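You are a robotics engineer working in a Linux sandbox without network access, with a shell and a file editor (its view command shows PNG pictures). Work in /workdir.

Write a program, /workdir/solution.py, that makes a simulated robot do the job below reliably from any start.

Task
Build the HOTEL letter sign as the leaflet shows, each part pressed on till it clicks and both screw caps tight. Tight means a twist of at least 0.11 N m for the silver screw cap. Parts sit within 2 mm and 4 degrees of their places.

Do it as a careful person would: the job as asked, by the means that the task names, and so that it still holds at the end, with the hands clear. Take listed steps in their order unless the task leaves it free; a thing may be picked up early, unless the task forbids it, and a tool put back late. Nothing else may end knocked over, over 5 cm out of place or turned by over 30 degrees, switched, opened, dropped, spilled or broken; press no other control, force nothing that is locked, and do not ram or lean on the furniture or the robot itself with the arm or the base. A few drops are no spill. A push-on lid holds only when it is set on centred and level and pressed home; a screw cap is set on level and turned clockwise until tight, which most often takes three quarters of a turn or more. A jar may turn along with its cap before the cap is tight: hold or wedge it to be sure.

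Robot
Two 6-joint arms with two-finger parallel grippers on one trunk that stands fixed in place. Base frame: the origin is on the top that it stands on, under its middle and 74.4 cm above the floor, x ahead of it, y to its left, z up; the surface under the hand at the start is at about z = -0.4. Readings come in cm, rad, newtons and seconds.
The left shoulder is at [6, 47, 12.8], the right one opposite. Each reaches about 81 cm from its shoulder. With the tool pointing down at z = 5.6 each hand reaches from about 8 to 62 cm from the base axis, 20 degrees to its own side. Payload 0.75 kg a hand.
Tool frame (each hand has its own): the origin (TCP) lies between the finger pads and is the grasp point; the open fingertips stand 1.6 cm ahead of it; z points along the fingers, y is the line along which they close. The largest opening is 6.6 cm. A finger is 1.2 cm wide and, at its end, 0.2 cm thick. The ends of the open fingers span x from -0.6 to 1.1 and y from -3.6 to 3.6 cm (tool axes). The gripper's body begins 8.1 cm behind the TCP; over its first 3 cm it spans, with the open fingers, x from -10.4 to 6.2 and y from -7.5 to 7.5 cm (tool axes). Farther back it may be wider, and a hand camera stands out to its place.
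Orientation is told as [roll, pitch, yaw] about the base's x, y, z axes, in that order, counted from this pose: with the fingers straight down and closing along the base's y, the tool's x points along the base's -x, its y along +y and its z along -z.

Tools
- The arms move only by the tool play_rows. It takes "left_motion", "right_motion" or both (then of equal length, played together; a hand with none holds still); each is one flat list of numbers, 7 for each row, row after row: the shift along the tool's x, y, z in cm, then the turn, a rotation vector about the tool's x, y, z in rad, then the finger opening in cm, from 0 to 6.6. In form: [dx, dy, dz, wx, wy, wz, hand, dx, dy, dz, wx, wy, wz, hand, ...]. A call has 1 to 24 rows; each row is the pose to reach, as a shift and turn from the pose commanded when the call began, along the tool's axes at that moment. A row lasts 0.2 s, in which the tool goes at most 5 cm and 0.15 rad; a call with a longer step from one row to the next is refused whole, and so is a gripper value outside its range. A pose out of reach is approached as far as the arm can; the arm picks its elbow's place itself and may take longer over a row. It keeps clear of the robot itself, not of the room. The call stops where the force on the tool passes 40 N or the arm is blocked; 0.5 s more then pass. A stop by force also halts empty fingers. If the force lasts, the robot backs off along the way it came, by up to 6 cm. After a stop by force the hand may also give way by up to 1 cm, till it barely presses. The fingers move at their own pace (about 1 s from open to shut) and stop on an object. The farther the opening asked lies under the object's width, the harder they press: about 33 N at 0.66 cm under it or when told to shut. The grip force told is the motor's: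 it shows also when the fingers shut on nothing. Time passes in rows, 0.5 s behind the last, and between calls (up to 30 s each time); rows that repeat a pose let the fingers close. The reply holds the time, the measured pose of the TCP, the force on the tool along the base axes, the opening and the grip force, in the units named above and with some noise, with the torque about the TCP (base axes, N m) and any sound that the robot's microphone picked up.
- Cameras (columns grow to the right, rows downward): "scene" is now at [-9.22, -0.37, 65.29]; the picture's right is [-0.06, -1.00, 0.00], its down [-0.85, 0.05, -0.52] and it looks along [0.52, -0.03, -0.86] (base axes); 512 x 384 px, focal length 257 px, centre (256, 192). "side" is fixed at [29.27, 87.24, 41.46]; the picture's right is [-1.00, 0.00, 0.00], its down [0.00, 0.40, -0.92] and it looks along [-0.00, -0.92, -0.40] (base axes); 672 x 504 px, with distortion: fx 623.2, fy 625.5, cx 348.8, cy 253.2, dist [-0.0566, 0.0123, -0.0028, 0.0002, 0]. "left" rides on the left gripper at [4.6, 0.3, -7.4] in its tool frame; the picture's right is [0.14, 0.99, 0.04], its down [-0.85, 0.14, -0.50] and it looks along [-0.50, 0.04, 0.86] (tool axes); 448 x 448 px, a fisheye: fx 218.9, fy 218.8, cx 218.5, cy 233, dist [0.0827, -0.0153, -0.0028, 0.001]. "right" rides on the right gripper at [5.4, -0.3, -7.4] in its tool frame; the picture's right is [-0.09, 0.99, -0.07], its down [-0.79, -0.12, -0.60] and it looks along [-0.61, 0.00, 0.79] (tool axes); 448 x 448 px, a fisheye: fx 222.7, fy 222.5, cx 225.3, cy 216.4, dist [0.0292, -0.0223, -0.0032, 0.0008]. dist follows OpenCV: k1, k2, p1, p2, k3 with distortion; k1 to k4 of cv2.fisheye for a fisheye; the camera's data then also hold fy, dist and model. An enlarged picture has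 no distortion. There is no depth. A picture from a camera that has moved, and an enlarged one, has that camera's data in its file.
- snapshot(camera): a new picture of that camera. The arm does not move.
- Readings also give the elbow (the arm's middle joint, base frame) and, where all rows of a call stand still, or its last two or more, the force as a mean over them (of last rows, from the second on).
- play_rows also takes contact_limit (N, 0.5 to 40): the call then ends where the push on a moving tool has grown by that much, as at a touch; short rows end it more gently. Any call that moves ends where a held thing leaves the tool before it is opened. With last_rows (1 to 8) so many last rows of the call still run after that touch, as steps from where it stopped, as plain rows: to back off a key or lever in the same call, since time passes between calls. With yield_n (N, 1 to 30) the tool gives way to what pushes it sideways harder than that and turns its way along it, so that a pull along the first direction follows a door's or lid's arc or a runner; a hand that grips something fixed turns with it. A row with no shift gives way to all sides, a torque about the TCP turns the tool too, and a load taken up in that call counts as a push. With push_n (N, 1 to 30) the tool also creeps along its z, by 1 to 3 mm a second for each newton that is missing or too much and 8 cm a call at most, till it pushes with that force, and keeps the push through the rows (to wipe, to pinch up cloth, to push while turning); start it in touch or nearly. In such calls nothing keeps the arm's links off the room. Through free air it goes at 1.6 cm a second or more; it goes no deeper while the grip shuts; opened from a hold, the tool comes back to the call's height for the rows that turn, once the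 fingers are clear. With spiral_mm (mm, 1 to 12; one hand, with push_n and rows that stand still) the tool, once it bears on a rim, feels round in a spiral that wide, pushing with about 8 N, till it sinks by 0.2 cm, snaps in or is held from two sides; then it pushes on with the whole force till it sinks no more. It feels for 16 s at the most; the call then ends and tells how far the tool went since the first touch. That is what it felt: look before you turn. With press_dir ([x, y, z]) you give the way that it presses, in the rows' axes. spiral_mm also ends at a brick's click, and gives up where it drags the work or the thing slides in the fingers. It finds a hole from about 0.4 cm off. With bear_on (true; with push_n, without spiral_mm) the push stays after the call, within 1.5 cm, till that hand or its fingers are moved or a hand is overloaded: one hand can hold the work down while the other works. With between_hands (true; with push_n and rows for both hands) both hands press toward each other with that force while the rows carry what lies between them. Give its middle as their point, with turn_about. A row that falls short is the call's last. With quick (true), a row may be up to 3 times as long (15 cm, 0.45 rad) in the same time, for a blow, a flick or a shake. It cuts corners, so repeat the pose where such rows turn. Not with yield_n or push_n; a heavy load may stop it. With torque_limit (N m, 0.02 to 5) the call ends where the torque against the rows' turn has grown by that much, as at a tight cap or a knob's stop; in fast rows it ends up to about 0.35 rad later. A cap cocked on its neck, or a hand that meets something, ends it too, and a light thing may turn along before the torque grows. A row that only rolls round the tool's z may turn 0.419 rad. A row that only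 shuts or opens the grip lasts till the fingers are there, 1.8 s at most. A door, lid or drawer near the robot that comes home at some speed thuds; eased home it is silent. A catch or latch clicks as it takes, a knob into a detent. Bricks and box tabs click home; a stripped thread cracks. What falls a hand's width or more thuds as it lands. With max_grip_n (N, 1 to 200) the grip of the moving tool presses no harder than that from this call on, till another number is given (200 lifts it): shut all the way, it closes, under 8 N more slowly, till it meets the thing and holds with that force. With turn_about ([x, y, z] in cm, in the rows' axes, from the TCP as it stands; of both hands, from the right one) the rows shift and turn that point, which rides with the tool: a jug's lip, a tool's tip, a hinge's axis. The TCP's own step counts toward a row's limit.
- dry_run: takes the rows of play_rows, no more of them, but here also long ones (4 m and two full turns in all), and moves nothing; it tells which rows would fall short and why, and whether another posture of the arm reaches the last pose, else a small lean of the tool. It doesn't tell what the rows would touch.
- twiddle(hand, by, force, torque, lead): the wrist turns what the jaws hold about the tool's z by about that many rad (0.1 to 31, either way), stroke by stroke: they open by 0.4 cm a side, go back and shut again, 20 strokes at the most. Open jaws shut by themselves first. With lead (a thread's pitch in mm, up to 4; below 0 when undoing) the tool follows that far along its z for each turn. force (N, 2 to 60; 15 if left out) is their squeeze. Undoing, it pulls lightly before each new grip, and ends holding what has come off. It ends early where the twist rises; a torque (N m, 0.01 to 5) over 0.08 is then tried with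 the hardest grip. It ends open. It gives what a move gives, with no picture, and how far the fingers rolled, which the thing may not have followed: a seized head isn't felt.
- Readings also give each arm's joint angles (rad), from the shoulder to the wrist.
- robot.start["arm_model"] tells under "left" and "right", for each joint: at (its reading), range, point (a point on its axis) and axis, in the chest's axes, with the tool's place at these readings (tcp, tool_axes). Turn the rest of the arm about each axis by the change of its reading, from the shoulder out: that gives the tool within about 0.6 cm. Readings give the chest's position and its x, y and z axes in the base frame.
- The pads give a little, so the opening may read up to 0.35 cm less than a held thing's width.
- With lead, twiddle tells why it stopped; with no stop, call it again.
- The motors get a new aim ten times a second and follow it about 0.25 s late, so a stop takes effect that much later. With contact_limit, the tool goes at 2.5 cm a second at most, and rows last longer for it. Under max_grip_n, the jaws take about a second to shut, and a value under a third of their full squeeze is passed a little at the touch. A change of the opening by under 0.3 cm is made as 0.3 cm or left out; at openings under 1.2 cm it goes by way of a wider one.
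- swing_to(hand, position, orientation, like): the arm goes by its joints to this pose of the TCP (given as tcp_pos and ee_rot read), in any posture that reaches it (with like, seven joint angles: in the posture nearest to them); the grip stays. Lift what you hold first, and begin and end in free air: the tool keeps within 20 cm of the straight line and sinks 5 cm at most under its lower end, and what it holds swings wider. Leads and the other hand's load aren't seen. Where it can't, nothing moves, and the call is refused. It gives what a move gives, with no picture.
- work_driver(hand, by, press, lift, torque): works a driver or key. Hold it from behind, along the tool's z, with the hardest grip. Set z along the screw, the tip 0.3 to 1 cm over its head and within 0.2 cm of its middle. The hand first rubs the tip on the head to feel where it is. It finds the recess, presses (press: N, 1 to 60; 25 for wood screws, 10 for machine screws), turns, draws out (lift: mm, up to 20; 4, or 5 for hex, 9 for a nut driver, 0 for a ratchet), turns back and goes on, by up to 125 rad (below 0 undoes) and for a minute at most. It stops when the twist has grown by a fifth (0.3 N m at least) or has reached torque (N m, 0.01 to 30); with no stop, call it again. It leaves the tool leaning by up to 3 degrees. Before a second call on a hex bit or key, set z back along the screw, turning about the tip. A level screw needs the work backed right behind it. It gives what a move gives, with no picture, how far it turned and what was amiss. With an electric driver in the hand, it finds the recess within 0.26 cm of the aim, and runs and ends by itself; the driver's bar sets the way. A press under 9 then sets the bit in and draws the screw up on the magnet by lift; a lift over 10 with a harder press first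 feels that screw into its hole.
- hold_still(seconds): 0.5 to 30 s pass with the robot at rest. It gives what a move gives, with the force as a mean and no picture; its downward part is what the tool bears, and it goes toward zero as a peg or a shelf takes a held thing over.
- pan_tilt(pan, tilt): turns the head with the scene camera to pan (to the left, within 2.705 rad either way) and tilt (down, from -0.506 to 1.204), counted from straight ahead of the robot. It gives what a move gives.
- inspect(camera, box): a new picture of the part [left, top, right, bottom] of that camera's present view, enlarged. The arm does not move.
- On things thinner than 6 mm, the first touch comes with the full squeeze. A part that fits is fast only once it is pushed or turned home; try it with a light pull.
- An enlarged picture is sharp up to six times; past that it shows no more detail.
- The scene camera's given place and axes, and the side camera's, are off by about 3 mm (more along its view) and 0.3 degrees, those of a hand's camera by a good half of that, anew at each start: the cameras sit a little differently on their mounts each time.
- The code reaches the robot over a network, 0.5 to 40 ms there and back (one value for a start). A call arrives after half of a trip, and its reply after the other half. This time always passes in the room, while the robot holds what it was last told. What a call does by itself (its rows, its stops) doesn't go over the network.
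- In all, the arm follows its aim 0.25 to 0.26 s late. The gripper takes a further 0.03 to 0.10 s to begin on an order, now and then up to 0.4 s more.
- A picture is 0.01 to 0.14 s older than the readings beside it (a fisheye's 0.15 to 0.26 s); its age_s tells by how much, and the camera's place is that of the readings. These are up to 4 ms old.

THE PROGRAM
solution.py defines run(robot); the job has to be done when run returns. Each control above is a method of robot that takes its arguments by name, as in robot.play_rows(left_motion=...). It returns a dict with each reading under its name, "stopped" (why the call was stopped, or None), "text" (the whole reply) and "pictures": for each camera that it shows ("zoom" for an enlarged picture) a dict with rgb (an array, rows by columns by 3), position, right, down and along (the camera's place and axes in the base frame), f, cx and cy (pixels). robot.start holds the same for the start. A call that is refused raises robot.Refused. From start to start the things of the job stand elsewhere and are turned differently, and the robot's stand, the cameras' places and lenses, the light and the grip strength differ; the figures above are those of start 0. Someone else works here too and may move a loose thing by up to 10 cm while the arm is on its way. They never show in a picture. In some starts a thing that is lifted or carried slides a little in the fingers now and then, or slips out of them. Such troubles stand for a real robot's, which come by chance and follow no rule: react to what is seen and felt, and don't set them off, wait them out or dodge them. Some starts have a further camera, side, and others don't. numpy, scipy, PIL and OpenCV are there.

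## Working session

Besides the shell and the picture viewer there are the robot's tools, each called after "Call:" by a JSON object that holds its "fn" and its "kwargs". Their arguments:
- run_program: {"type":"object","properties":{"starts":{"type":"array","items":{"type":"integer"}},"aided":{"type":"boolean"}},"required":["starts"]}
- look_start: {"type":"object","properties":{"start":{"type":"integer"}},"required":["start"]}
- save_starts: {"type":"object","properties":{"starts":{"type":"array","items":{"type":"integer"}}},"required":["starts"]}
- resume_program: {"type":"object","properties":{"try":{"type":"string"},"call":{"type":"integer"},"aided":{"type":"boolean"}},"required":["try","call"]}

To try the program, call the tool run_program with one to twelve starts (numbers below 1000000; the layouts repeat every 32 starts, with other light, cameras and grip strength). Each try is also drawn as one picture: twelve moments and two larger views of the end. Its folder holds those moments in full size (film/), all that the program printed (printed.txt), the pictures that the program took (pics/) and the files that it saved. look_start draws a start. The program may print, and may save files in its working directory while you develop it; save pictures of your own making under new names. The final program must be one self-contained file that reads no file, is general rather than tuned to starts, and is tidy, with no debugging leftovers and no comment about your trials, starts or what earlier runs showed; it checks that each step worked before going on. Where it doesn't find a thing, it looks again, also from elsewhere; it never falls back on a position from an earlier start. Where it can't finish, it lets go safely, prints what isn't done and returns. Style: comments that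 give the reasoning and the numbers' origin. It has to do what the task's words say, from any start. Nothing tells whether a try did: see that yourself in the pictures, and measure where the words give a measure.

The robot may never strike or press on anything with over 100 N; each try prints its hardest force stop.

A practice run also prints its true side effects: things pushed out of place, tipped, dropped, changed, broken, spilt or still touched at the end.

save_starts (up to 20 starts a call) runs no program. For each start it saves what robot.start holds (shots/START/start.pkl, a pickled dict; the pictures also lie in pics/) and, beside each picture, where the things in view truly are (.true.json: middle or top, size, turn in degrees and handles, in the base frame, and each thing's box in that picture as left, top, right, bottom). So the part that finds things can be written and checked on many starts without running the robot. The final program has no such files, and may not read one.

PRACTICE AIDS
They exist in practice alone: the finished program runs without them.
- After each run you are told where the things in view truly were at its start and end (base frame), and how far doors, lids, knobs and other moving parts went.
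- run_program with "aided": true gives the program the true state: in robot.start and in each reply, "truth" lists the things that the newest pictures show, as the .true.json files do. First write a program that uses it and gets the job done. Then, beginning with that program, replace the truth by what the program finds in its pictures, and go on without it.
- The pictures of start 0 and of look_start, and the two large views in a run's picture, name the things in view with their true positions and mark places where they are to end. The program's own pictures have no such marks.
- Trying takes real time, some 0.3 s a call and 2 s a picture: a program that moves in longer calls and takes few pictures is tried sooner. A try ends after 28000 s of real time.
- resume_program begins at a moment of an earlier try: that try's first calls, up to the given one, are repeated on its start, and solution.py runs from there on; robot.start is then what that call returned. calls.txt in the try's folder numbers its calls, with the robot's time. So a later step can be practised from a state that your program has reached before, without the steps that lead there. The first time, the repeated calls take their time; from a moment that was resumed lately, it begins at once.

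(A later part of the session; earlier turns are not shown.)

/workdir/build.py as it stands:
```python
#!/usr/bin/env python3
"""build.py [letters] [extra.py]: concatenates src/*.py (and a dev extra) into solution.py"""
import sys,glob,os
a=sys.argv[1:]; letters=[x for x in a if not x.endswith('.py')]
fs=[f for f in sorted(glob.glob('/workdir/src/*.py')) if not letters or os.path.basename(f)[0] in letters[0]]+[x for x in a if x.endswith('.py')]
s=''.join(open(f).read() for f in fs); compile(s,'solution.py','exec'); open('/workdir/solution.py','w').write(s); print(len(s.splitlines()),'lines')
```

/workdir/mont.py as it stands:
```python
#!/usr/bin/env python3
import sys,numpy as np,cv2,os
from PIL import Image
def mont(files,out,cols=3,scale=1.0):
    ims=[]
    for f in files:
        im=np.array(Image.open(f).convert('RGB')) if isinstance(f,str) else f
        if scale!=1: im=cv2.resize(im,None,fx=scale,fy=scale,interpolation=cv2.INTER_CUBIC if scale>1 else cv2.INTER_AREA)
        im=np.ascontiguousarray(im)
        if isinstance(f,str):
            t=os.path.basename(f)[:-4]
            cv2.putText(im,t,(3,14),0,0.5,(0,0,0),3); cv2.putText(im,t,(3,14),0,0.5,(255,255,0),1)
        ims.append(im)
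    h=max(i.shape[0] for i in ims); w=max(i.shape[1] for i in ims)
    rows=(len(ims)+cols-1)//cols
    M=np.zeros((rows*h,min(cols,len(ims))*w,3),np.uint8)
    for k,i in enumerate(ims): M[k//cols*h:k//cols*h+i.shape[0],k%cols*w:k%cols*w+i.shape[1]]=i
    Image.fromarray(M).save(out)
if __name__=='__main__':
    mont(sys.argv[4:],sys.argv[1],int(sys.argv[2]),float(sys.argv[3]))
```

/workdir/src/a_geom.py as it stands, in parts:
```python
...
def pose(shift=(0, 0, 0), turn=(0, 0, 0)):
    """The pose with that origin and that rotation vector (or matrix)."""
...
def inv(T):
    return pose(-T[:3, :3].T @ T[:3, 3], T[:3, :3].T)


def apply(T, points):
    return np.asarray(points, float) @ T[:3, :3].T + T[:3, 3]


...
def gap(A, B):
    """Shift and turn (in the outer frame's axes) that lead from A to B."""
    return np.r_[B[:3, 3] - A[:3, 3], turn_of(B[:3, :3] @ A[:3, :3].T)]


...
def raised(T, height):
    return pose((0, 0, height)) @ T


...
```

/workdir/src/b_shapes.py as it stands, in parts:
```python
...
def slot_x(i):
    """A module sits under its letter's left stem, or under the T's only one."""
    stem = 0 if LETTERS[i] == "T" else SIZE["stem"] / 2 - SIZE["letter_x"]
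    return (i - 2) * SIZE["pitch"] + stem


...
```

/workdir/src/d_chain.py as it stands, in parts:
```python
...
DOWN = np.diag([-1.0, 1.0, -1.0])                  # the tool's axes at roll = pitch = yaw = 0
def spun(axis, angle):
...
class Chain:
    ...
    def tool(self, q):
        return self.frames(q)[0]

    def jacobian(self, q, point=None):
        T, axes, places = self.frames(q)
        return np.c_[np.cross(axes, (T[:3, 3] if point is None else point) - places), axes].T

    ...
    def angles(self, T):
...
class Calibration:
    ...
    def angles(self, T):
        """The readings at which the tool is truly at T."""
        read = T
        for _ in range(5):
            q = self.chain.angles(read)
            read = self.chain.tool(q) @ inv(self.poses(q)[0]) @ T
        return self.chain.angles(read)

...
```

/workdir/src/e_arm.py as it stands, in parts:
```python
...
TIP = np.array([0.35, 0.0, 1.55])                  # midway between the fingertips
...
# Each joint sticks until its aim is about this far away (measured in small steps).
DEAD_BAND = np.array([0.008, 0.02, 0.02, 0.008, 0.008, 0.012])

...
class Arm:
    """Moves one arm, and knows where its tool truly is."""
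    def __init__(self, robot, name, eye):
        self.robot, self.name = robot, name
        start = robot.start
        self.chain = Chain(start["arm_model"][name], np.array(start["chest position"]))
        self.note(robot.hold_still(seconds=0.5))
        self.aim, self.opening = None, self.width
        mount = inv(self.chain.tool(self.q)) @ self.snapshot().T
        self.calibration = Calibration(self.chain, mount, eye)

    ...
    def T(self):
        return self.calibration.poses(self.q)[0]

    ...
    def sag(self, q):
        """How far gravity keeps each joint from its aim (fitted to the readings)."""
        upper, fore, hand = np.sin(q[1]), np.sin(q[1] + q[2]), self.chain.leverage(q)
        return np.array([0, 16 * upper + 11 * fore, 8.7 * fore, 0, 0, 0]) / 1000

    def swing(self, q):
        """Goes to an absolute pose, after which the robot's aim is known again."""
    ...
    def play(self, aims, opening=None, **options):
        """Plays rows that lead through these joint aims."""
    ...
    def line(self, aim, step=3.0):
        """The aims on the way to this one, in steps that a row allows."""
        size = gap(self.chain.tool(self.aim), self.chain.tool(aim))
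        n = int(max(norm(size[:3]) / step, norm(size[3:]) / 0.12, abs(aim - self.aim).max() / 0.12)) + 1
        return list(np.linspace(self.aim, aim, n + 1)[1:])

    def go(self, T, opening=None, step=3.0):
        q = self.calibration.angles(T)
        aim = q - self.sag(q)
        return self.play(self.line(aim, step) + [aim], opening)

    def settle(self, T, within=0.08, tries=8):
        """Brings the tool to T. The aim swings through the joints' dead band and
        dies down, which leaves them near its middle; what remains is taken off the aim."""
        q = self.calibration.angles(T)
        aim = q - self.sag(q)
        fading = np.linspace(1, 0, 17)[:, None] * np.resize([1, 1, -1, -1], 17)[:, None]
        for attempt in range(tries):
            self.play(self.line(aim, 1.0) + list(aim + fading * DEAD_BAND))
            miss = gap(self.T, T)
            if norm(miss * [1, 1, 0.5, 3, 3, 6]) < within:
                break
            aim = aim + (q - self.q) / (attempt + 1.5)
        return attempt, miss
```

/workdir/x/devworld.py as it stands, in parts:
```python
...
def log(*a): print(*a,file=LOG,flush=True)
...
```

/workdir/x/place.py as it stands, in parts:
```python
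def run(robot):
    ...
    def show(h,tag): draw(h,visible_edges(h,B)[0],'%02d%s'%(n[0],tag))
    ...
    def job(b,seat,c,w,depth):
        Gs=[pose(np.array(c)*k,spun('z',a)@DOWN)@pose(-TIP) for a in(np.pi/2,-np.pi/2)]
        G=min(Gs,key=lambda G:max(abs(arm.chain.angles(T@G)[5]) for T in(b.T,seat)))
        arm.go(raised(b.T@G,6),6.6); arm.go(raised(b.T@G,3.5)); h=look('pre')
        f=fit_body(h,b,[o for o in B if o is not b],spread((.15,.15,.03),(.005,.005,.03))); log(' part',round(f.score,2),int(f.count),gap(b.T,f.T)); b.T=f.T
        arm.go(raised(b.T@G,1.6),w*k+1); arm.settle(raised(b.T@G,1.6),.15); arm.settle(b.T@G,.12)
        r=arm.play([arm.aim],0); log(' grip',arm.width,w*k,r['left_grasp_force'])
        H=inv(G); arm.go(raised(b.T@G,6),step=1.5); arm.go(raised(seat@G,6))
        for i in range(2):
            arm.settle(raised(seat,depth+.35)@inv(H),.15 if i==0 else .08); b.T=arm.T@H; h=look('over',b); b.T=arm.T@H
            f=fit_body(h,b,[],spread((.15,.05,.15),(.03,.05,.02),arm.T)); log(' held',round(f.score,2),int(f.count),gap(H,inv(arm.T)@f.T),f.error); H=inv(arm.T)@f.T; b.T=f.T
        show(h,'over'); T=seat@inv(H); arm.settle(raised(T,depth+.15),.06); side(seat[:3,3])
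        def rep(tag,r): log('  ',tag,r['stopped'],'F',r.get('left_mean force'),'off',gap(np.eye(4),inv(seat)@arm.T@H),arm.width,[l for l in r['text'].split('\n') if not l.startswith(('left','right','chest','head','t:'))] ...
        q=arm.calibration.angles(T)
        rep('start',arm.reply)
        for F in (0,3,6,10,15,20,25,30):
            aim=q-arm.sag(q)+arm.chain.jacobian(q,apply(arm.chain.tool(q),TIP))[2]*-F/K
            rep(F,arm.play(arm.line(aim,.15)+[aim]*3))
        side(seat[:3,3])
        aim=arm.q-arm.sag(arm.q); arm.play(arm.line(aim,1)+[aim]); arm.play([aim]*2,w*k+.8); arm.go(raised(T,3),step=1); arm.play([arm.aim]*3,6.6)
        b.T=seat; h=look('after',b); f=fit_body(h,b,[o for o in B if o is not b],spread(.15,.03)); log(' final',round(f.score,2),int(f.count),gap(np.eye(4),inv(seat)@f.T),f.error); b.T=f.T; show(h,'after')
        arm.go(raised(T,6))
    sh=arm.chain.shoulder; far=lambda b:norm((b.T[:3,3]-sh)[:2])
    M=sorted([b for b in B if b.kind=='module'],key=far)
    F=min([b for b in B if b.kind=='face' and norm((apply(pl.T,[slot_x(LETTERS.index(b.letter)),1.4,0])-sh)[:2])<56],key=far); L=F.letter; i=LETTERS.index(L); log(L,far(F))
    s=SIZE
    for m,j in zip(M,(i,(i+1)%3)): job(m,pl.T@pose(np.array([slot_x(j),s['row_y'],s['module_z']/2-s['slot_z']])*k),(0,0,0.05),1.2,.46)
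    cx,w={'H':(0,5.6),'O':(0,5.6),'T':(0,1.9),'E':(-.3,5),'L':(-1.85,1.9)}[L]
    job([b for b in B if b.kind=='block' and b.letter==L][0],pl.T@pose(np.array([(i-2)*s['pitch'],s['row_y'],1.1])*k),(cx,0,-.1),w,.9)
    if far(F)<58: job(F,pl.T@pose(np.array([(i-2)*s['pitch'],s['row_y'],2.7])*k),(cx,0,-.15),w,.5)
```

View /workdir/v/a.png

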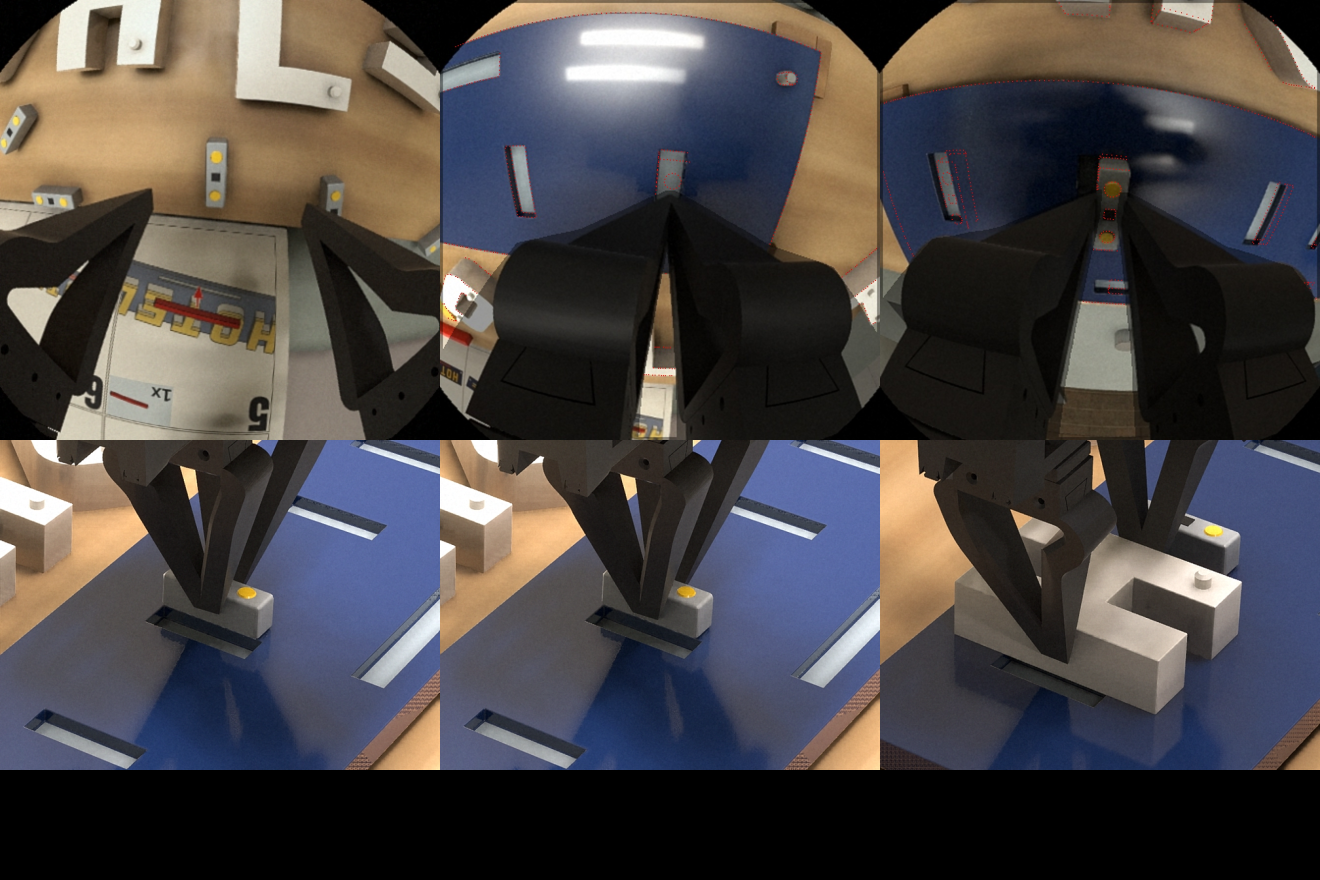

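```bash
cd /workdir && grep -E "held|grip|None" runs/008_start5/log.txt | sed -e 's/None//g; s/\[\] \[\]//; s/  */ /g' | cut -c1-110; python3 - <<'E'
from dev import *
R='runs/008_start5/'
fs=sorted(glob.glob(R+'pics/*zoom.png'))[8:]
ims=[np.array(Image.open(f).convert('RGB'))[150:450,130:550] for f in fs]+[np.array(Image.open(R+f).convert('RGB'))[200:560,240:660] for f in ('08over.jpg','09after.jpg','13after.jpg')]
mont(ims,'v/a.png',3)
E
```

```text
 grip 1.08 1.1933333333333331 32.9
 held 0.92 62 [-0.025 -0.008 -0.002 -0.002 -0.005 0.002] [0.036 0.055 0.062 0.074 0.015 0.013]
 held 0.92 63 [ 0.07 -0.004 -0.103 -0.004 0.026 0.002] [0.033 0.051 0.059 0.067 0.014 0.013]
 start F off [-0.007 -0.019 0.613 -0. 0.002 -0.001] 1.08 
 0 F [-1.52, 2.06, 9.1] off [ 0.024 0.044 0.535 0.006 -0.001 -0.003] 1.08 
 3 F [-0.29, 0.79, 9.39] off [ 0.008 0.033 0.437 0.004 -0.003 -0.003] 1.08 
 6 F [0.15, 0.25, 7.14] off [ 0.001 -0.132 0.251 0. -0.001 0.001] 1.08 
 10 F [0.68, 0.12, 11.34] off [-0.009 -0.12 0.207 -0.005 -0.003 0.003] 1.08 
 15 F [1.31, -0.36, 16.68] off [ 0.019 -0.092 0.079 -0.007 -0.005 0.006] 1.08 ['heard: snap'] ['heard']
 20 F [1.94, -1.58, 22.94] off [ 0.02 -0.102 0.069 -0.007 -0.006 0.006] 1.08 
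 25 F [2.27, -2.82, 25.84] off [ 0.026 -0.105 0.061 -0.009 -0.008 0.009] 1.08 
 30 F [3.18, -2.07, 28.47] off [-0.006 -0.107 -0.056 -0.012 -0.01 0.013] 1.08 
 grip 1.08 1.1933333333333331 32.9
 held 0.88 61 [ 0.021 -0.013 -0.146 -0.004 -0.007 0.001] [0.028 0.053 0.051 0.073 0.013 0.012]
 held 0.91 63 [-0.001 0.005 0. 0.002 -0.002 -0.01 ] [0.027 0.053 0.049 0.072 0.013 0.011]
 start F off [-0.027 0.003 0.543 0.002 -0. -0.001] 1.08 
 0 F [0.1, -0.16, 0.48] off [ 0.146 0.046 0.53 0.006 -0.009 0.001] 1.08 
 3 F [0.7, -0.9, 3.57] off [ 0.202 0.064 0.49 0.005 -0.012 0.001] 1.08 
 6 F [1.05, -1.48, 9.92] off [ 0.184 0.032 0.481 0.003 -0.014 0.003] 1.08 
 10 F [1.34, -1.17, 13.36] off [ 0.198 0.045 0.483 -0.002 -0.015 0.006] 1.08 
 15 F [2.1, -1.76, 18.89] off [ 0.203 0.038 0.475 -0.006 -0.017 0.01 ] 1.08 
 20 F [3.7, -3.06, 25.81] off [ 0.19 0.025 0.456 -0.009 -0.021 0.012] 1.08 
 25 F [2.54, -1.36, 26.45] off [ 0.182 -0.002 0.441 -0.02 -0.026 0.02 ] 1.08 
 30 F [2.52, -0.34, 30.37] off [ 0.175 -0.022 0.365 -0.027 -0.025 0.024] 1.08 
 grip 5.46 5.568888888888888 32.1
 held 0.97 192 [-0.083 -0.004 -0.177 -0.006 0.012 -0.002] [0.006 0.004 0.013 0.005 0.004 0.003]
 held 0.98 194 [ 0.001 -0. -0.004 -0. -0.001 0. ] [0.006 0.004 0.013 0.005 0.004 0.003]
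 start F off [ 0.006 0.039 1.053 0.002 -0.003 -0.001] 5.46 
 0 F [-0.61, 1.17, 11.0] off [ 0.147 0.114 1.018 0.006 -0.011 -0.001] 5.46 
 3 F [-0.41, 1.19, 12.98] off [ 0.152 0.119 1.026 0.008 -0.016 -0.001] 5.46 
 6 F [-0.13, 0.26, 16.4] off [ 0.162 0.119 1.026 0.008 -0.016 -0.001] 5.46 
 10 F [-0.03, 0.7, 19.77] off [ 0.164 0.119 1.026 0.008 -0.017 -0. ] 5.46 
 15 F [0.94, -0.99, 24.15] off [ 0.206 0.11 0.905 0.008 -0.019 -0. ] 5.48 
 20 F [1.16, -2.22, 26.85] off [ 0.227 0.088 0.787 0.006 -0.019 0.002] 5.5 
 25 F [2.4, -4.76, 27.8] off [ 0.219 -0.024 0.362 0.001 -0.014 0.002] 5.61 
 30 F [4.08, -5.78, 25.47] off [-0.098 -0.215 -0.792 -0.014 0.003 0.008] 5.48 ['heard: snap'] ['heard']
```

View /workdir/v/a.png

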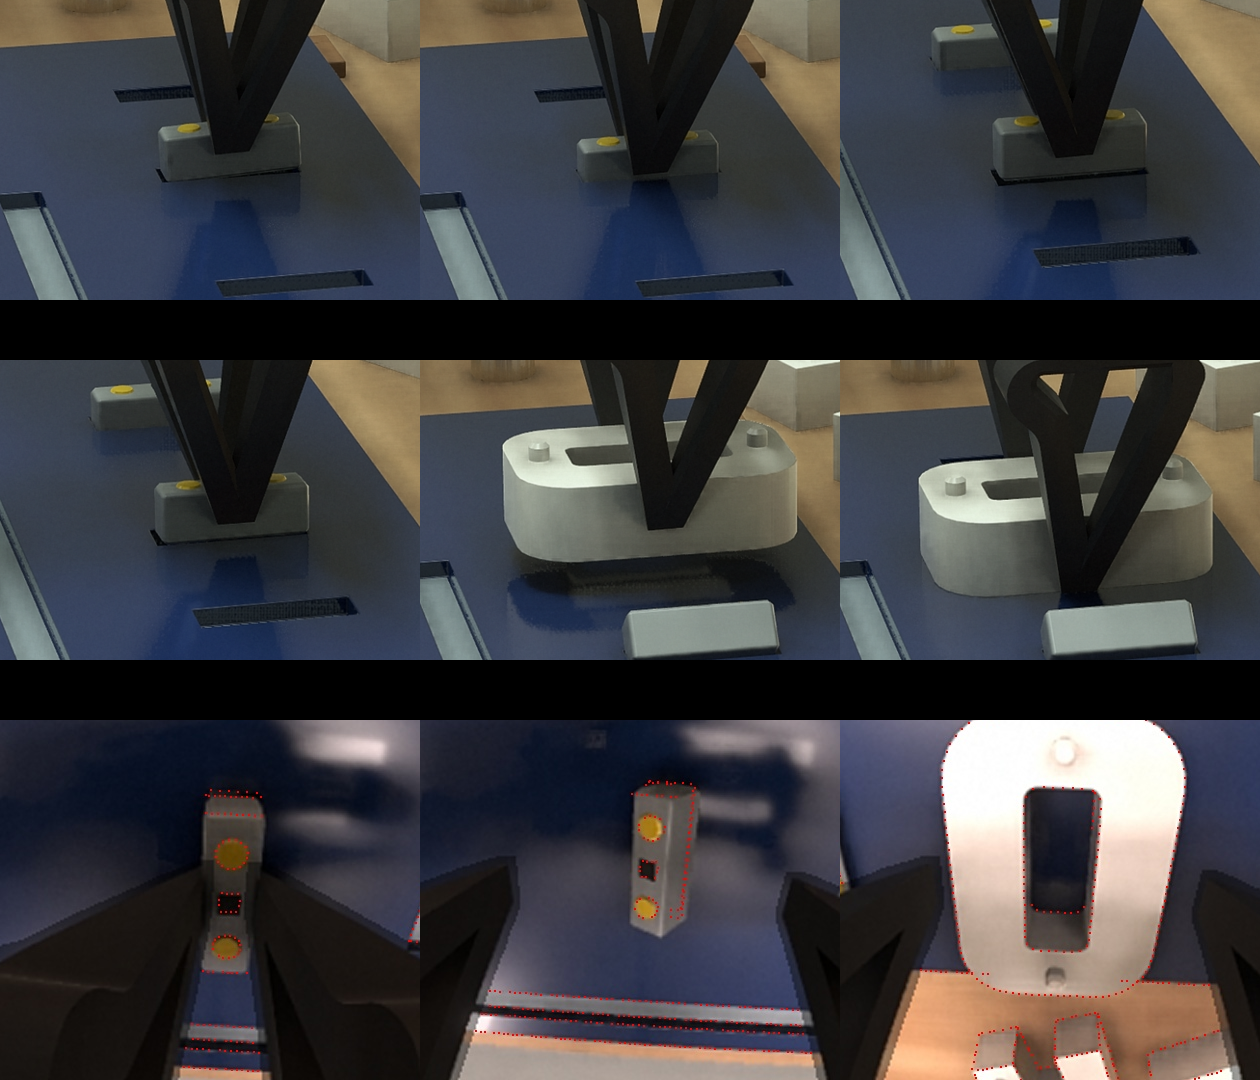

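```bash
cd /workdir
cat > x/dith.py <<'E'

def run(robot):
    robot.swing_to(hand='right',position=[25,-47,26],orientation=[0,0,0])
    arm=Arm(robot,'left',np.zeros(3)); rng=np.random.default_rng(0)
    alt=lambda a,b,n,p=(1,-1):np.r_[np.linspace(a,b,n)*np.resize(p,n),0]
    V={'cur':alt(1,0,16,(1,1,-1,-1)),'slow.9-.4':alt(.9,.4,16,(1,1,-1,-1)),'a1-.3x10':alt(1,.3,10),'a1.5-.3x10':alt(1.5,.3,10),'a2-.4x12':alt(2,.4,12),'a1.3-.3x22':alt(1.3,.3,22),'a1.5-.5x6':alt(1.5,.5,6)}
    R={k:[] for k in V}; X={k:[] for k in V}; TT={k:[] for k in V}
    for p,yaw in (((28,25,9),0),((30,10,9),1),((28,-3,9),-1.5)):
        q0=arm.chain.angles(pose(p,spun('z',yaw)@DOWN)); arm.swing(q0)
        for k,f in V.items():
            E=[]
            for i in range(8):
                q=q0+rng.normal(0,.012,6); aim=q-arm.sag(q); t=time.time()
                arm.play(arm.line(aim)+list(aim+f[:,None]*DEAD_BAND)); E.append(arm.q-q); TT[k].append(time.time()-t)
            E=np.array(E); E-=E.mean(0); R[k]+=list(E); X[k]+=list(E@arm.chain.jacobian(q0).T)
    for k in V: log('%12s'%k,np.std(R[k],0)*1e3,np.std(X[k],0)[:3],round(np.mean(TT[k]),2))
E
./build.py abcde x/devworld.py x/dith.py
```

```text
886 lines
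```

Call:
{"fn": "run_program", "kwargs": {"starts": [8,3], "aided": true}}

```text
start 8: the program crashed; ended at 117 s after 37 calls; force stops 0; side effects: none; picture: runs/009_start8/film.png
truly, at the start (base frame, cm): grey light module middle [58.2, 50.6, 1.6], turned 43.0 degrees; grey light module middle [56.0, 38.7, 1.6], turned 99.0 degrees; grey light module middle [54.3, 32.8, 1.6], turned -95.0 degrees; grey light module middle [55.4, 20.1, 1.6], turned -6.0 degrees; grey light module middle [50.2, 17.9, 1.6], turned -146.0 degrees; white letter h block middle [44.1, 26.5, 2.2], turned -97.0 degrees; white letter o block middle [42.5, 17.9, 2.2], turned -139.0 degrees; white letter t block middle [41.6, 52.9, 2.2], turned 137.0 degrees; white letter e block middle [44.3, 43.1, 2.2], turned -104.0 degrees; white letter l block middle [46.1, 35.2, 2.2], turned 89.0 degrees; yellow letter h face middle [43.8, 8.8, 1.4], turned 81.0 degrees; yellow letter o face middle [40.9, 0.5, 1.4], turned 61.0 degrees; yellow letter t face middle [34.5, -17.6, 1.4], turned -23.0 degrees; yellow letter e face middle [20.5, -14.2, 1.4], turned 134.0 degrees; yellow letter l face middle [40.1, -7.1, 1.4], turned -97.0 degrees; red light bar middle [51.4, 1.4, 1.7], turned 83.0 degrees
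truly, at the end (base frame, cm): grey light module middle [58.2, 50.6, 1.6], turned 43.0 degrees; grey light module middle [56.0, 38.7, 1.6], turned 99.0 degrees; grey light module middle [54.3, 32.8, 1.6], turned -95.0 degrees; grey light module middle [55.4, 20.1, 1.6], turned -6.0 degrees; grey light module middle [50.2, 17.9, 1.6], turned -146.0 degrees; white letter h block middle [44.1, 26.5, 2.2], turned -97.0 degrees; white letter o block middle [42.5, 17.9, 2.2], turned -139.0 degrees; white letter t block middle [41.6, 52.9, 2.2], turned 137.0 degrees; white letter e block middle [44.3, 43.1, 2.2], turned -104.0 degrees; white letter l block middle [46.1, 35.2, 2.2], turned 89.0 degrees; yellow letter h face middle [43.8, 8.8, 1.4], turned 81.0 degrees; yellow letter o face middle [40.9, 0.5, 1.4], turned 61.0 degrees; yellow letter t face middle [34.5, -17.6, 1.4], turned -23.0 degrees; yellow letter e face middle [20.5, -14.2, 1.4], turned 134.0 degrees; yellow letter l face middle [40.1, -7.1, 1.4], turned -97.0 degrees; red light bar middle [51.4, 1.4, 1.7], turned 83.0 degrees
Traceback (most recent call last):
  File "solution.py", line 884, in run
    arm.play(arm.line(aim)+list(aim+f[:,None]*DEAD_BAND)); E.append(arm.q-q); TT[k].append(time.time()-t)
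    ~~~~~~~~^^^^^^^^^^^^^^^^^^^^^^^^^^^^^^^^^^^^^^^^^^^^^
  File "solution.py", line 790, in play
    self.note(self.robot.play_rows(**{self.name + "_motion": rows.tolist()}, **options))
              ~~~~~~~~~~~~~~~~~~~~^^^^^^^^^^^^^^^^^^^^^^^^^^^^^^^^^^^^^^^^^^^^^^^^^^^^^
Refused: row 3 steps farther than a row can; nothing moved

start 3: the program crashed; ended at 5 s after 5 calls; force stops 0; side effects: none; picture: runs/009_start3/film.png
truly, at the start (base frame, cm): grey light module middle [51.7, 33.0, 0.8], turned -18.0 degrees; grey light module middle [50.9, 20.5, 0.8], turned 17.0 degrees; grey light module middle [50.6, 13.9, 0.8], turned 136.0 degrees; grey light module middle [48.6, 6.7, 0.8], turned 91.0 degrees; grey light module middle [49.7, 3.0, 0.8], turned -156.0 degrees; white letter h block middle [40.1, 27.5, 1.4], turned 98.0 degrees; white letter o block middle [40.2, 9.4, 1.4], turned -108.0 degrees; white letter t block middle [34.9, 36.6, 1.4], turned -64.0 degrees; white letter e block middle [42.5, 19.0, 1.4], turned -98.0 degrees; white letter l block middle [39.4, 1.4, 1.4], turned 84.0 degrees; yellow letter h face middle [36.1, -32.3, 0.6], turned 67.0 degrees; yellow letter o face middle [39.7, -6.0, 0.6], turned -110.0 degrees; yellow letter t face middle [38.4, -22.2, 0.6], turned 132.0 degrees; yellow letter e face middle [22.8, -36.0, 0.6], turned -51.0 degrees; yellow letter l face middle [40.0, -13.4, 0.6], turned -97.0 degrees; red light bar middle [47.6, -9.4, 0.7], turned -87.0 degrees
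truly, at the end (base frame, cm): grey light module middle [51.7, 33.0, 0.8], turned -18.0 degrees; grey light module middle [50.9, 20.5, 0.8], turned 17.0 degrees; grey light module middle [50.6, 13.9, 0.8], turned 136.0 degrees; grey light module middle [48.6, 6.7, 0.8], turned 91.0 degrees; grey light module middle [49.7, 3.0, 0.8], turned -156.0 degrees; white letter h block middle [40.1, 27.5, 1.4], turned 98.0 degrees; white letter o block middle [40.2, 9.4, 1.4], turned -108.0 degrees; white letter t block middle [34.9, 36.6, 1.4], turned -64.0 degrees; white letter e block middle [42.5, 19.0, 1.4], turned -98.0 degrees; white letter l block middle [39.4, 1.4, 1.4], turned 84.0 degrees; yellow letter h face middle [36.1, -32.3, 0.6], turned 67.0 degrees; yellow letter o face middle [39.7, -6.0, 0.6], turned -110.0 degrees; yellow letter t face middle [38.4, -22.2, 0.6], turned 132.0 degrees; yellow letter e face middle [22.8, -36.0, 0.6], turned -51.0 degrees; yellow letter l face middle [40.0, -13.4, 0.6], turned -97.0 degrees; red light bar middle [47.6, -9.4, 0.7], turned -87.0 degrees
Traceback (most recent call last):
  File "solution.py", line 884, in run
    arm.play(arm.line(aim)+list(aim+f[:,None]*DEAD_BAND)); E.append(arm.q-q); TT[k].append(time.time()-t)
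    ~~~~~~~~^^^^^^^^^^^^^^^^^^^^^^^^^^^^^^^^^^^^^^^^^^^^^
  File "solution.py", line 790, in play
    self.note(self.robot.play_rows(**{self.name + "_motion": rows.tolist()}, **options))
              ~~~~~~~~~~~~~~~~~~~~^^^^^^^^^^^^^^^^^^^^^^^^^^^^^^^^^^^^^^^^^^^^^^^^^^^^^
Refused: 6.61 is not a number from 0 to 6.6
```

```bash
cd /workdir; cat runs/009_*/log.txt
```

```text
(no output)
```

```bash
cd /workdir && sed -i 's/self.aim, self.opening = None, self.width/self.aim, self.opening = None, min(self.width, WIDEST)/' src/e_arm.py && python3 - <<'E'
s=open('x/dith.py').read()
s=s.replace("f[:,None]*DEAD_BAND)","f[:,None]*DEAD_BAND*([1,1,-1,1,1,1] if k[0]=='a' else 1))").replace("'a1-.3x10':alt(1,.3,10),","'b1.2-.3x10':alt(1.2,.3,10),'a1-.3x10':alt(1,.3,10),").replace("range(8)","range(7)").replace("((30,10,9),1),","")
open('x/dith.py','w').write(s)
E
./build.py abcde x/devworld.py x/dith.py
```

```text
886 lines
```

Call:
{"fn": "run_program", "kwargs": {"starts": [8,3], "aided": true}}

```text
start 8: the program ran to its end; ended at 396 s after 118 calls; force stops 0; side effects: none; picture: runs/010_start8/film.png
truly, at the start (base frame, cm): grey light module middle [58.2, 50.6, 1.6], turned 43.0 degrees; grey light module middle [56.0, 38.7, 1.6], turned 99.0 degrees; grey light module middle [54.3, 32.8, 1.6], turned -95.0 degrees; grey light module middle [55.4, 20.1, 1.6], turned -6.0 degrees; grey light module middle [50.2, 17.9, 1.6], turned -146.0 degrees; white letter h block middle [44.1, 26.5, 2.2], turned -97.0 degrees; white letter o block middle [42.5, 17.9, 2.2], turned -139.0 degrees; white letter t block middle [41.6, 52.9, 2.2], turned 137.0 degrees; white letter e block middle [44.3, 43.1, 2.2], turned -104.0 degrees;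 white letter l block middle [46.1, 35.2, 2.2], turned 89.0 degrees; yellow letter h face middle [43.8, 8.8, 1.4], turned 81.0 degrees; yellow letter o face middle [40.9, 0.5, 1.4], turned 61.0 degrees; yellow letter t face middle [34.5, -17.6, 1.4], turned -23.0 degrees; yellow letter e face middle [20.5, -14.2, 1.4], turned 134.0 degrees; yellow letter l face middle [40.1, -7.1, 1.4], turned -97.0 degrees; red light bar middle [51.4, 1.4, 1.7], turned 83.0 degrees
truly, at the end (base frame, cm): grey light module middle [58.2, 50.6, 1.6], turned 43.0 degrees; grey light module middle [56.0, 38.7, 1.6], turned 99.0 degrees; grey light module middle [54.3, 32.8, 1.6], turned -95.0 degrees; grey light module middle [55.4, 20.1, 1.6], turned -6.0 degrees; grey light module middle [50.2, 17.9, 1.6], turned -146.0 degrees; white letter h block middle [44.1, 26.5, 2.2], turned -97.0 degrees; white letter o block middle [42.5, 17.9, 2.2], turned -139.0 degrees; white letter t block middle [41.6, 52.9, 2.2], turned 137.0 degrees; white letter e block middle [44.3, 43.1, 2.2], turned -104.0 degrees; white letter l block middle [46.1, 35.2, 2.2], turned 89.0 degrees; yellow letter h face middle [43.8, 8.8, 1.4], turned 81.0 degrees; yellow letter o face middle [40.9, 0.5, 1.4], turned 61.0 degrees; yellow letter t face middle [34.5, -17.6, 1.4], turned -23.0 degrees; yellow letter e face middle [20.5, -14.2, 1.4], turned 134.0 degrees; yellow letter l face middle [40.1, -7.1, 1.4], turned -97.0 degrees; red light bar middle [51.4, 1.4, 1.7], turned 83.0 degrees

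start 3: the program ran to its end; ended at 398 s after 118 calls; force stops 0; side effects: none; picture: runs/010_start3/film.png
truly, at the start (base frame, cm): grey light module middle [51.7, 33.0, 0.8], turned -18.0 degrees; grey light module middle [50.9, 20.5, 0.8], turned 17.0 degrees; grey light module middle [50.6, 13.9, 0.8], turned 136.0 degrees; grey light module middle [48.6, 6.7, 0.8], turned 91.0 degrees; grey light module middle [49.7, 3.0, 0.8], turned -156.0 degrees; white letter h block middle [40.1, 27.5, 1.4], turned 98.0 degrees; white letter o block middle [40.2, 9.4, 1.4], turned -108.0 degrees; white letter t block middle [34.9, 36.6, 1.4], turned -64.0 degrees; white letter e block middle [42.5, 19.0, 1.4], turned -98.0 degrees; white letter l block middle [39.4, 1.4, 1.4], turned 84.0 degrees; yellow letter h face middle [36.1, -32.3, 0.6], turned 67.0 degrees; yellow letter o face middle [39.7, -6.0, 0.6], turned -110.0 degrees; yellow letter t face middle [38.4, -22.2, 0.6], turned 132.0 degrees; yellow letter e face middle [22.8, -36.0, 0.6], turned -51.0 degrees; yellow letter l face middle [40.0, -13.4, 0.6], turned -97.0 degrees; red light bar middle [47.6, -9.4, 0.7], turned -87.0 degrees
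truly, at the end (base frame, cm): grey light module middle [51.7, 33.0, 0.8], turned -18.0 degrees; grey light module middle [50.9, 20.5, 0.8], turned 17.0 degrees; grey light module middle [50.6, 13.9, 0.8], turned 136.0 degrees; grey light module middle [48.6, 6.7, 0.8], turned 91.0 degrees; grey light module middle [49.7, 3.0, 0.8], turned -156.0 degrees; white letter h block middle [40.1, 27.5, 1.4], turned 98.0 degrees; white letter o block middle [40.2, 9.4, 1.4], turned -108.0 degrees; white letter t block middle [34.9, 36.6, 1.4], turned -64.0 degrees; white letter e block middle [42.5, 19.0, 1.4], turned -98.0 degrees; white letter l block middle [39.4, 1.4, 1.4], turned 84.0 degrees; yellow letter h face middle [36.1, -32.3, 0.6], turned 67.0 degrees; yellow letter o face middle [39.7, -6.0, 0.6], turned -110.0 degrees; yellow letter t face middle [38.4, -22.2, 0.6], turned 132.0 degrees; yellow letter e face middle [22.8, -36.0, 0.6], turned -51.0 degrees; yellow letter l face middle [40.0, -13.4, 0.6], turned -97.0 degrees; red light bar middle [47.6, -9.4, 0.7], turned -87.0 degrees
```

```bash
cd /workdir; cat runs/010_*/log.txt
```

```text
         cur [1.386 2.417 5.255 1.514 4.788 1.869] [0.074 0.068 0.161] 2.32
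   slow.9-.4 [1.975 2.743 6.703 1.173 3.846 2.406] [0.063 0.104 0.195] 2.28
  b1.2-.3x10 [1.996 3.537 6.371 1.306 4.843 2.141] [0.087 0.097 0.155] 1.65
    a1-.3x10 [2.294 3.465 5.844 1.931 4.278 2.248] [0.076 0.116 0.246] 1.52
  a1.5-.3x10 [1.616 2.737 5.192 0.852 3.487 3.102] [0.075 0.066 0.197] 1.47
    a2-.4x12 [1.511 2.909 5.028 1.252 4.904 1.644] [0.112 0.083 0.175] 1.68
  a1.3-.3x22 [1.206 1.889 5.261 1.545 3.88  2.289] [0.043 0.073 0.148] 2.77
   a1.5-.5x6 [1.264 2.436 4.471 1.303 4.37  1.5  ] [0.064 0.072 0.158] 1.09
         cur [1.104 2.22  3.175 1.997 3.512 1.36 ] [0.06  0.073 0.151] 2.26
   slow.9-.4 [1.114 2.035 4.602 1.264 2.538 1.657] [0.063 0.085 0.133] 2.29
  b1.2-.3x10 [1.094 2.114 3.676 1.698 2.911 1.772] [0.05  0.074 0.126] 1.63
    a1-.3x10 [1.368 4.562 3.284 1.217 3.411 1.879] [0.068 0.06  0.185] 1.49
  a1.5-.3x10 [1.03  1.006 2.05  1.588 2.489 1.712] [0.046 0.054 0.067] 1.48
    a2-.4x12 [1.652 2.297 3.872 1.559 2.97  2.678] [0.06  0.083 0.1  ] 1.69
  a1.3-.3x22 [1.526 1.897 1.557 0.836 2.363 2.406] [0.052 0.068 0.099] 2.69
   a1.5-.5x6 [1.794 2.817 4.026 1.848 3.268 2.092] [0.073 0.069 0.097] 1.09
```

```bash
cd /workdir
python3 - <<'E'
s=open('src/e_arm.py').read()
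s=s.replace("np.array([0.008, 0.02, 0.02, 0.008","np.array([0.008, 0.02, -0.02, 0.008").replace("fading = np.linspace(1, 0, 17)[:, None] * np.resize([1, 1, -1, -1], 17)[:, None]","fading = np.array([1.5, -1.3, 1.1, -0.9, 0.7, -0.5, 0])[:, None]")
open('src/e_arm.py','w').write(s)
s=open('x/place.py').read()
i=s.index("        show(h,'over')"); j=s.index("        b.T=seat; h=look")
s=s[:i]+'''        T=seat@inv(H); C=raised(T,depth)
        off=lambda:gap(np.eye(4),inv(seat)@arm.T@H)-[0,0,depth,0,0,0]
        q=arm.calibration.angles(C); J=arm.chain.jacobian(q,apply(arm.chain.tool(q),TIP)); a0=q-arm.sag(q); down=np.linalg.solve(J,[0,0,-1,0,0,0])
        heard=None
        for m in 'C'*10+'A'*5+'R'*5+'BBB':
            arm.go(raised(C,.5)); arm.settle(raised(C,.15),.1,2); o0=off(); t0=arm.reply['t']
            if m=='C': a=arm.aim+[0,.013+.5/-J[2,1],0,0,0,0]; r=arm.play(list(np.linspace(arm.aim,a,5)[1:])+[a])
            if m=='A': r=arm.play([a0+down*d+DEAD_BAND*(-1)**i*1.1 for i,d in enumerate(np.linspace(-.1,.45,16))]+[a0+down*.6]*2)
            if m=='R': a=arm.aim+[0,.013+.4/-J[2,1],0,0,0,0]; r=arm.play(list(np.linspace(arm.aim,a,4)[1:])+[a+(J[0]*np.cos(i*1.3)+J[1]*np.sin(i*1.3))*(1+i*.13)/K for i in range(18)]+[a]*2)
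            if m=='B': r=arm.play([arm.aim]*2,push_n=8,spiral_mm=4)
            heard=r.get('heard'); o=off()
            log('  ',m,'from %.2f %.2f %.2f to %.2f %.2f %.2f yaw %.3f'%(*o0[:3],*o[:3],o[5]),'F',r['left_contact_force'],round(r['t']-t0,1),r['stopped'] or '',*[l for l in r['text'].split('\\n') if not l.startswith(('left','right','chest','head','t:'))])
            if m=='B': arm.aim=arm.q-arm.sag(arm.q)+J[2]*-8/K
            if heard: break
            if m=='B': arm.go(raised(C,1)); arm.swing(arm.calibration.angles(raised(C,1)))
        if not heard:
            arm.settle(raised(C,.15),.1,2); r=arm.play([arm.aim]*2,push_n=22,spiral_mm=4); log('  end',r['stopped'],r.get('heard'),off()); arm.aim=arm.q-arm.sag(arm.q)+J[2]*-r['left_contact_force'][2]/K
        aim=arm.q-arm.sag(arm.q); arm.play(arm.line(aim,1)+[aim]); arm.play([aim]*2,w*k+.8); arm.go(raised(T,3),step=1); arm.swing(arm.calibration.angles(raised(T,3))); arm.play([arm.aim]*3,6.6)
'''+s[j:]
s=s.replace("        H=inv(G);","        if abs(arm.width-w*k)>.3: arm.go(raised(b.T@G,6)); return\n        H=inv(G);").replace("        arm.go(raised(T,6))\n","        arm.go(raised(T,6)); return True\n")
s=s.replace("for m,j in zip(M,(i,(i+1)%3)): job(m,pl.T@pose(np.array([slot_x(j),s['row_y'],s['module_z']/2-s['slot_z']])*k),(0,0,0.05),1.2,.46)","any(job(m,pl.T@pose(np.array([slot_x(i),s['row_y'],s['module_z']/2-s['slot_z']])*k),(0,0,0.1),1.2,.46) for m in M)")
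open('x/place.py','w').write(s)
E
./build.py abcde x/devworld.py x/place.py
```

```text
926 lines
```

Call:
{"fn": "run_program", "kwargs": {"starts": [8,5], "aided": true}}

```text
start 8: the program ran to its end; ended at 491 s after 244 calls; force stops 0; side effects: none; picture: runs/011_start8/film.png
truly, at the start (base frame, cm): grey light module middle [58.2, 50.6, 1.6], turned 43.0 degrees; grey light module middle [56.0, 38.7, 1.6], turned 99.0 degrees; grey light module middle [54.3, 32.8, 1.6], turned -95.0 degrees; grey light module middle [55.4, 20.1, 1.6], turned -6.0 degrees; grey light module middle [50.2, 17.9, 1.6], turned -146.0 degrees; white letter h block middle [44.1, 26.5, 2.2], turned -97.0 degrees; white letter o block middle [42.5, 17.9, 2.2], turned -139.0 degrees; white letter t block middle [41.6, 52.9, 2.2], turned 137.0 degrees; white letter e block middle [44.3, 43.1, 2.2], turned -104.0 degrees; white letter l block middle [46.1, 35.2, 2.2], turned 89.0 degrees; yellow letter h face middle [43.8, 8.8, 1.4], turned 81.0 degrees; yellow letter o face middle [40.9, 0.5, 1.4], turned 61.0 degrees; yellow letter t face middle [34.5, -17.6, 1.4], turned -23.0 degrees; yellow letter e face middle [20.5, -14.2, 1.4], turned 134.0 degrees; yellow letter l face middle [40.1, -7.1, 1.4], turned -97.0 degrees; red light bar middle [51.4, 1.4, 1.7], turned 83.0 degrees
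truly, at the end (base frame, cm): grey light module middle [58.3, 50.6, 1.6], turned 43.0 degrees; grey light module middle [56.0, 38.7, 1.6], turned 99.0 degrees; grey light module middle [32.9, 35.5, 2.3], turned -96.0 degrees; grey light module middle [55.5, 20.1, 1.6], turned -6.0 degrees; grey light module middle [50.2, 17.9, 1.6], turned -146.0 degrees; white letter h block middle [33.0, 33.2, 3.9], turned -94.0 degrees; white letter o block middle [42.5, 17.9, 2.2], turned -139.0 degrees; white letter t block middle [41.6, 52.9, 2.2], turned 137.0 degrees; white letter e block middle [44.4, 43.0, 2.2], turned -104.0 degrees; white letter l block middle [46.1, 35.2, 2.2], turned 89.0 degrees; yellow letter h face middle [46.9, 9.1, 1.4], turned 84.0 degrees; yellow letter o face middle [40.9, 0.5, 1.4], turned 61.0 degrees; yellow letter t face middle [34.5, -17.6, 1.4], turned -23.0 degrees; yellow letter e face middle [20.5, -14.2, 1.4], turned 134.0 degrees; yellow letter l face middle [40.1, -7.1, 1.4], turned -97.0 degrees; red light bar middle [51.4, 1.4, 1.7], turned 83.0 degrees

start 5: the program ran to its end; ended at 451 s after 231 calls; force stops 0; side effects: none; picture: runs/011_start5/film.png
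truly, at the start (base frame, cm): grey light module middle [41.1, 40.1, 1.0], turned -3.0 degrees; grey light module middle [50.9, 22.9, 1.1], turned 132.0 degrees; grey light module middle [45.4, 18.5, 1.0], turned -173.0 degrees; grey light module middle [48.8, 13.2, 1.1], turned 64.0 degrees; grey light module middle [51.1, -0.1, 1.0], turned -85.0 degrees; white letter h block middle [40.7, 10.7, 1.7], turned 112.0 degrees; white letter o block middle [42.3, 3.8, 1.7], turned -69.0 degrees; white letter t block middle [35.1, 39.7, 1.7], turned 93.0 degrees; white letter e block middle [38.0, 28.5, 1.7], turned 109.0 degrees; white letter l block middle [40.2, 19.1, 1.7], turned -57.0 degrees; yellow letter h face middle [46.2, -36.0, 0.9], turned -2.0 degrees; yellow letter o face middle [43.3, -4.1, 0.9], turned 120.0 degrees; yellow letter t face middle [29.1, -33.3, 0.9], turned 141.0 degrees; yellow letter e face middle [43.2, -14.7, 0.9], turned 114.0 degrees; yellow letter l face middle [44.0, -22.5, 0.9], turned 51.0 degrees; red light bar middle [50.3, -12.5, 1.2], turned 94.0 degrees
truly, at the end (base frame, cm): grey light module middle [41.1, 40.1, 1.0], turned 179.0 degrees; grey light module middle [28.1, 11.2, 1.8], turned -87.0 degrees; grey light module middle [45.4, 18.5, 1.0], turned -173.0 degrees; grey light module middle [48.8, 13.2, 1.1], turned 64.0 degrees; grey light module middle [51.1, -0.1, 1.0], turned -88.0 degrees; white letter h block middle [40.6, 10.7, 1.7], turned 112.0 degrees; white letter o block middle [28.1, 9.4, 2.9], turned -87.0 degrees; white letter t block middle [35.1, 39.7, 1.7], turned 93.0 degrees; white letter e block middle [38.0, 28.5, 1.7], turned 109.0 degrees; white letter l block middle [40.2, 19.1, 1.7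], turned -57.0 degrees; yellow letter h face middle [46.2, -36.0, 0.9], turned -2.0 degrees; yellow letter o face middle [43.3, -4.1, 0.9], turned 120.0 degrees; yellow letter t face middle [29.1, -33.3, 0.9], turned 141.0 degrees; yellow letter e face middle [43.1, -14.7, 0.9], turned 114.0 degrees; yellow letter l face middle [44.0, -22.5, 0.9], turned 51.0 degrees; red light bar middle [50.3, -12.5, 1.2], turned 94.0 degrees
```

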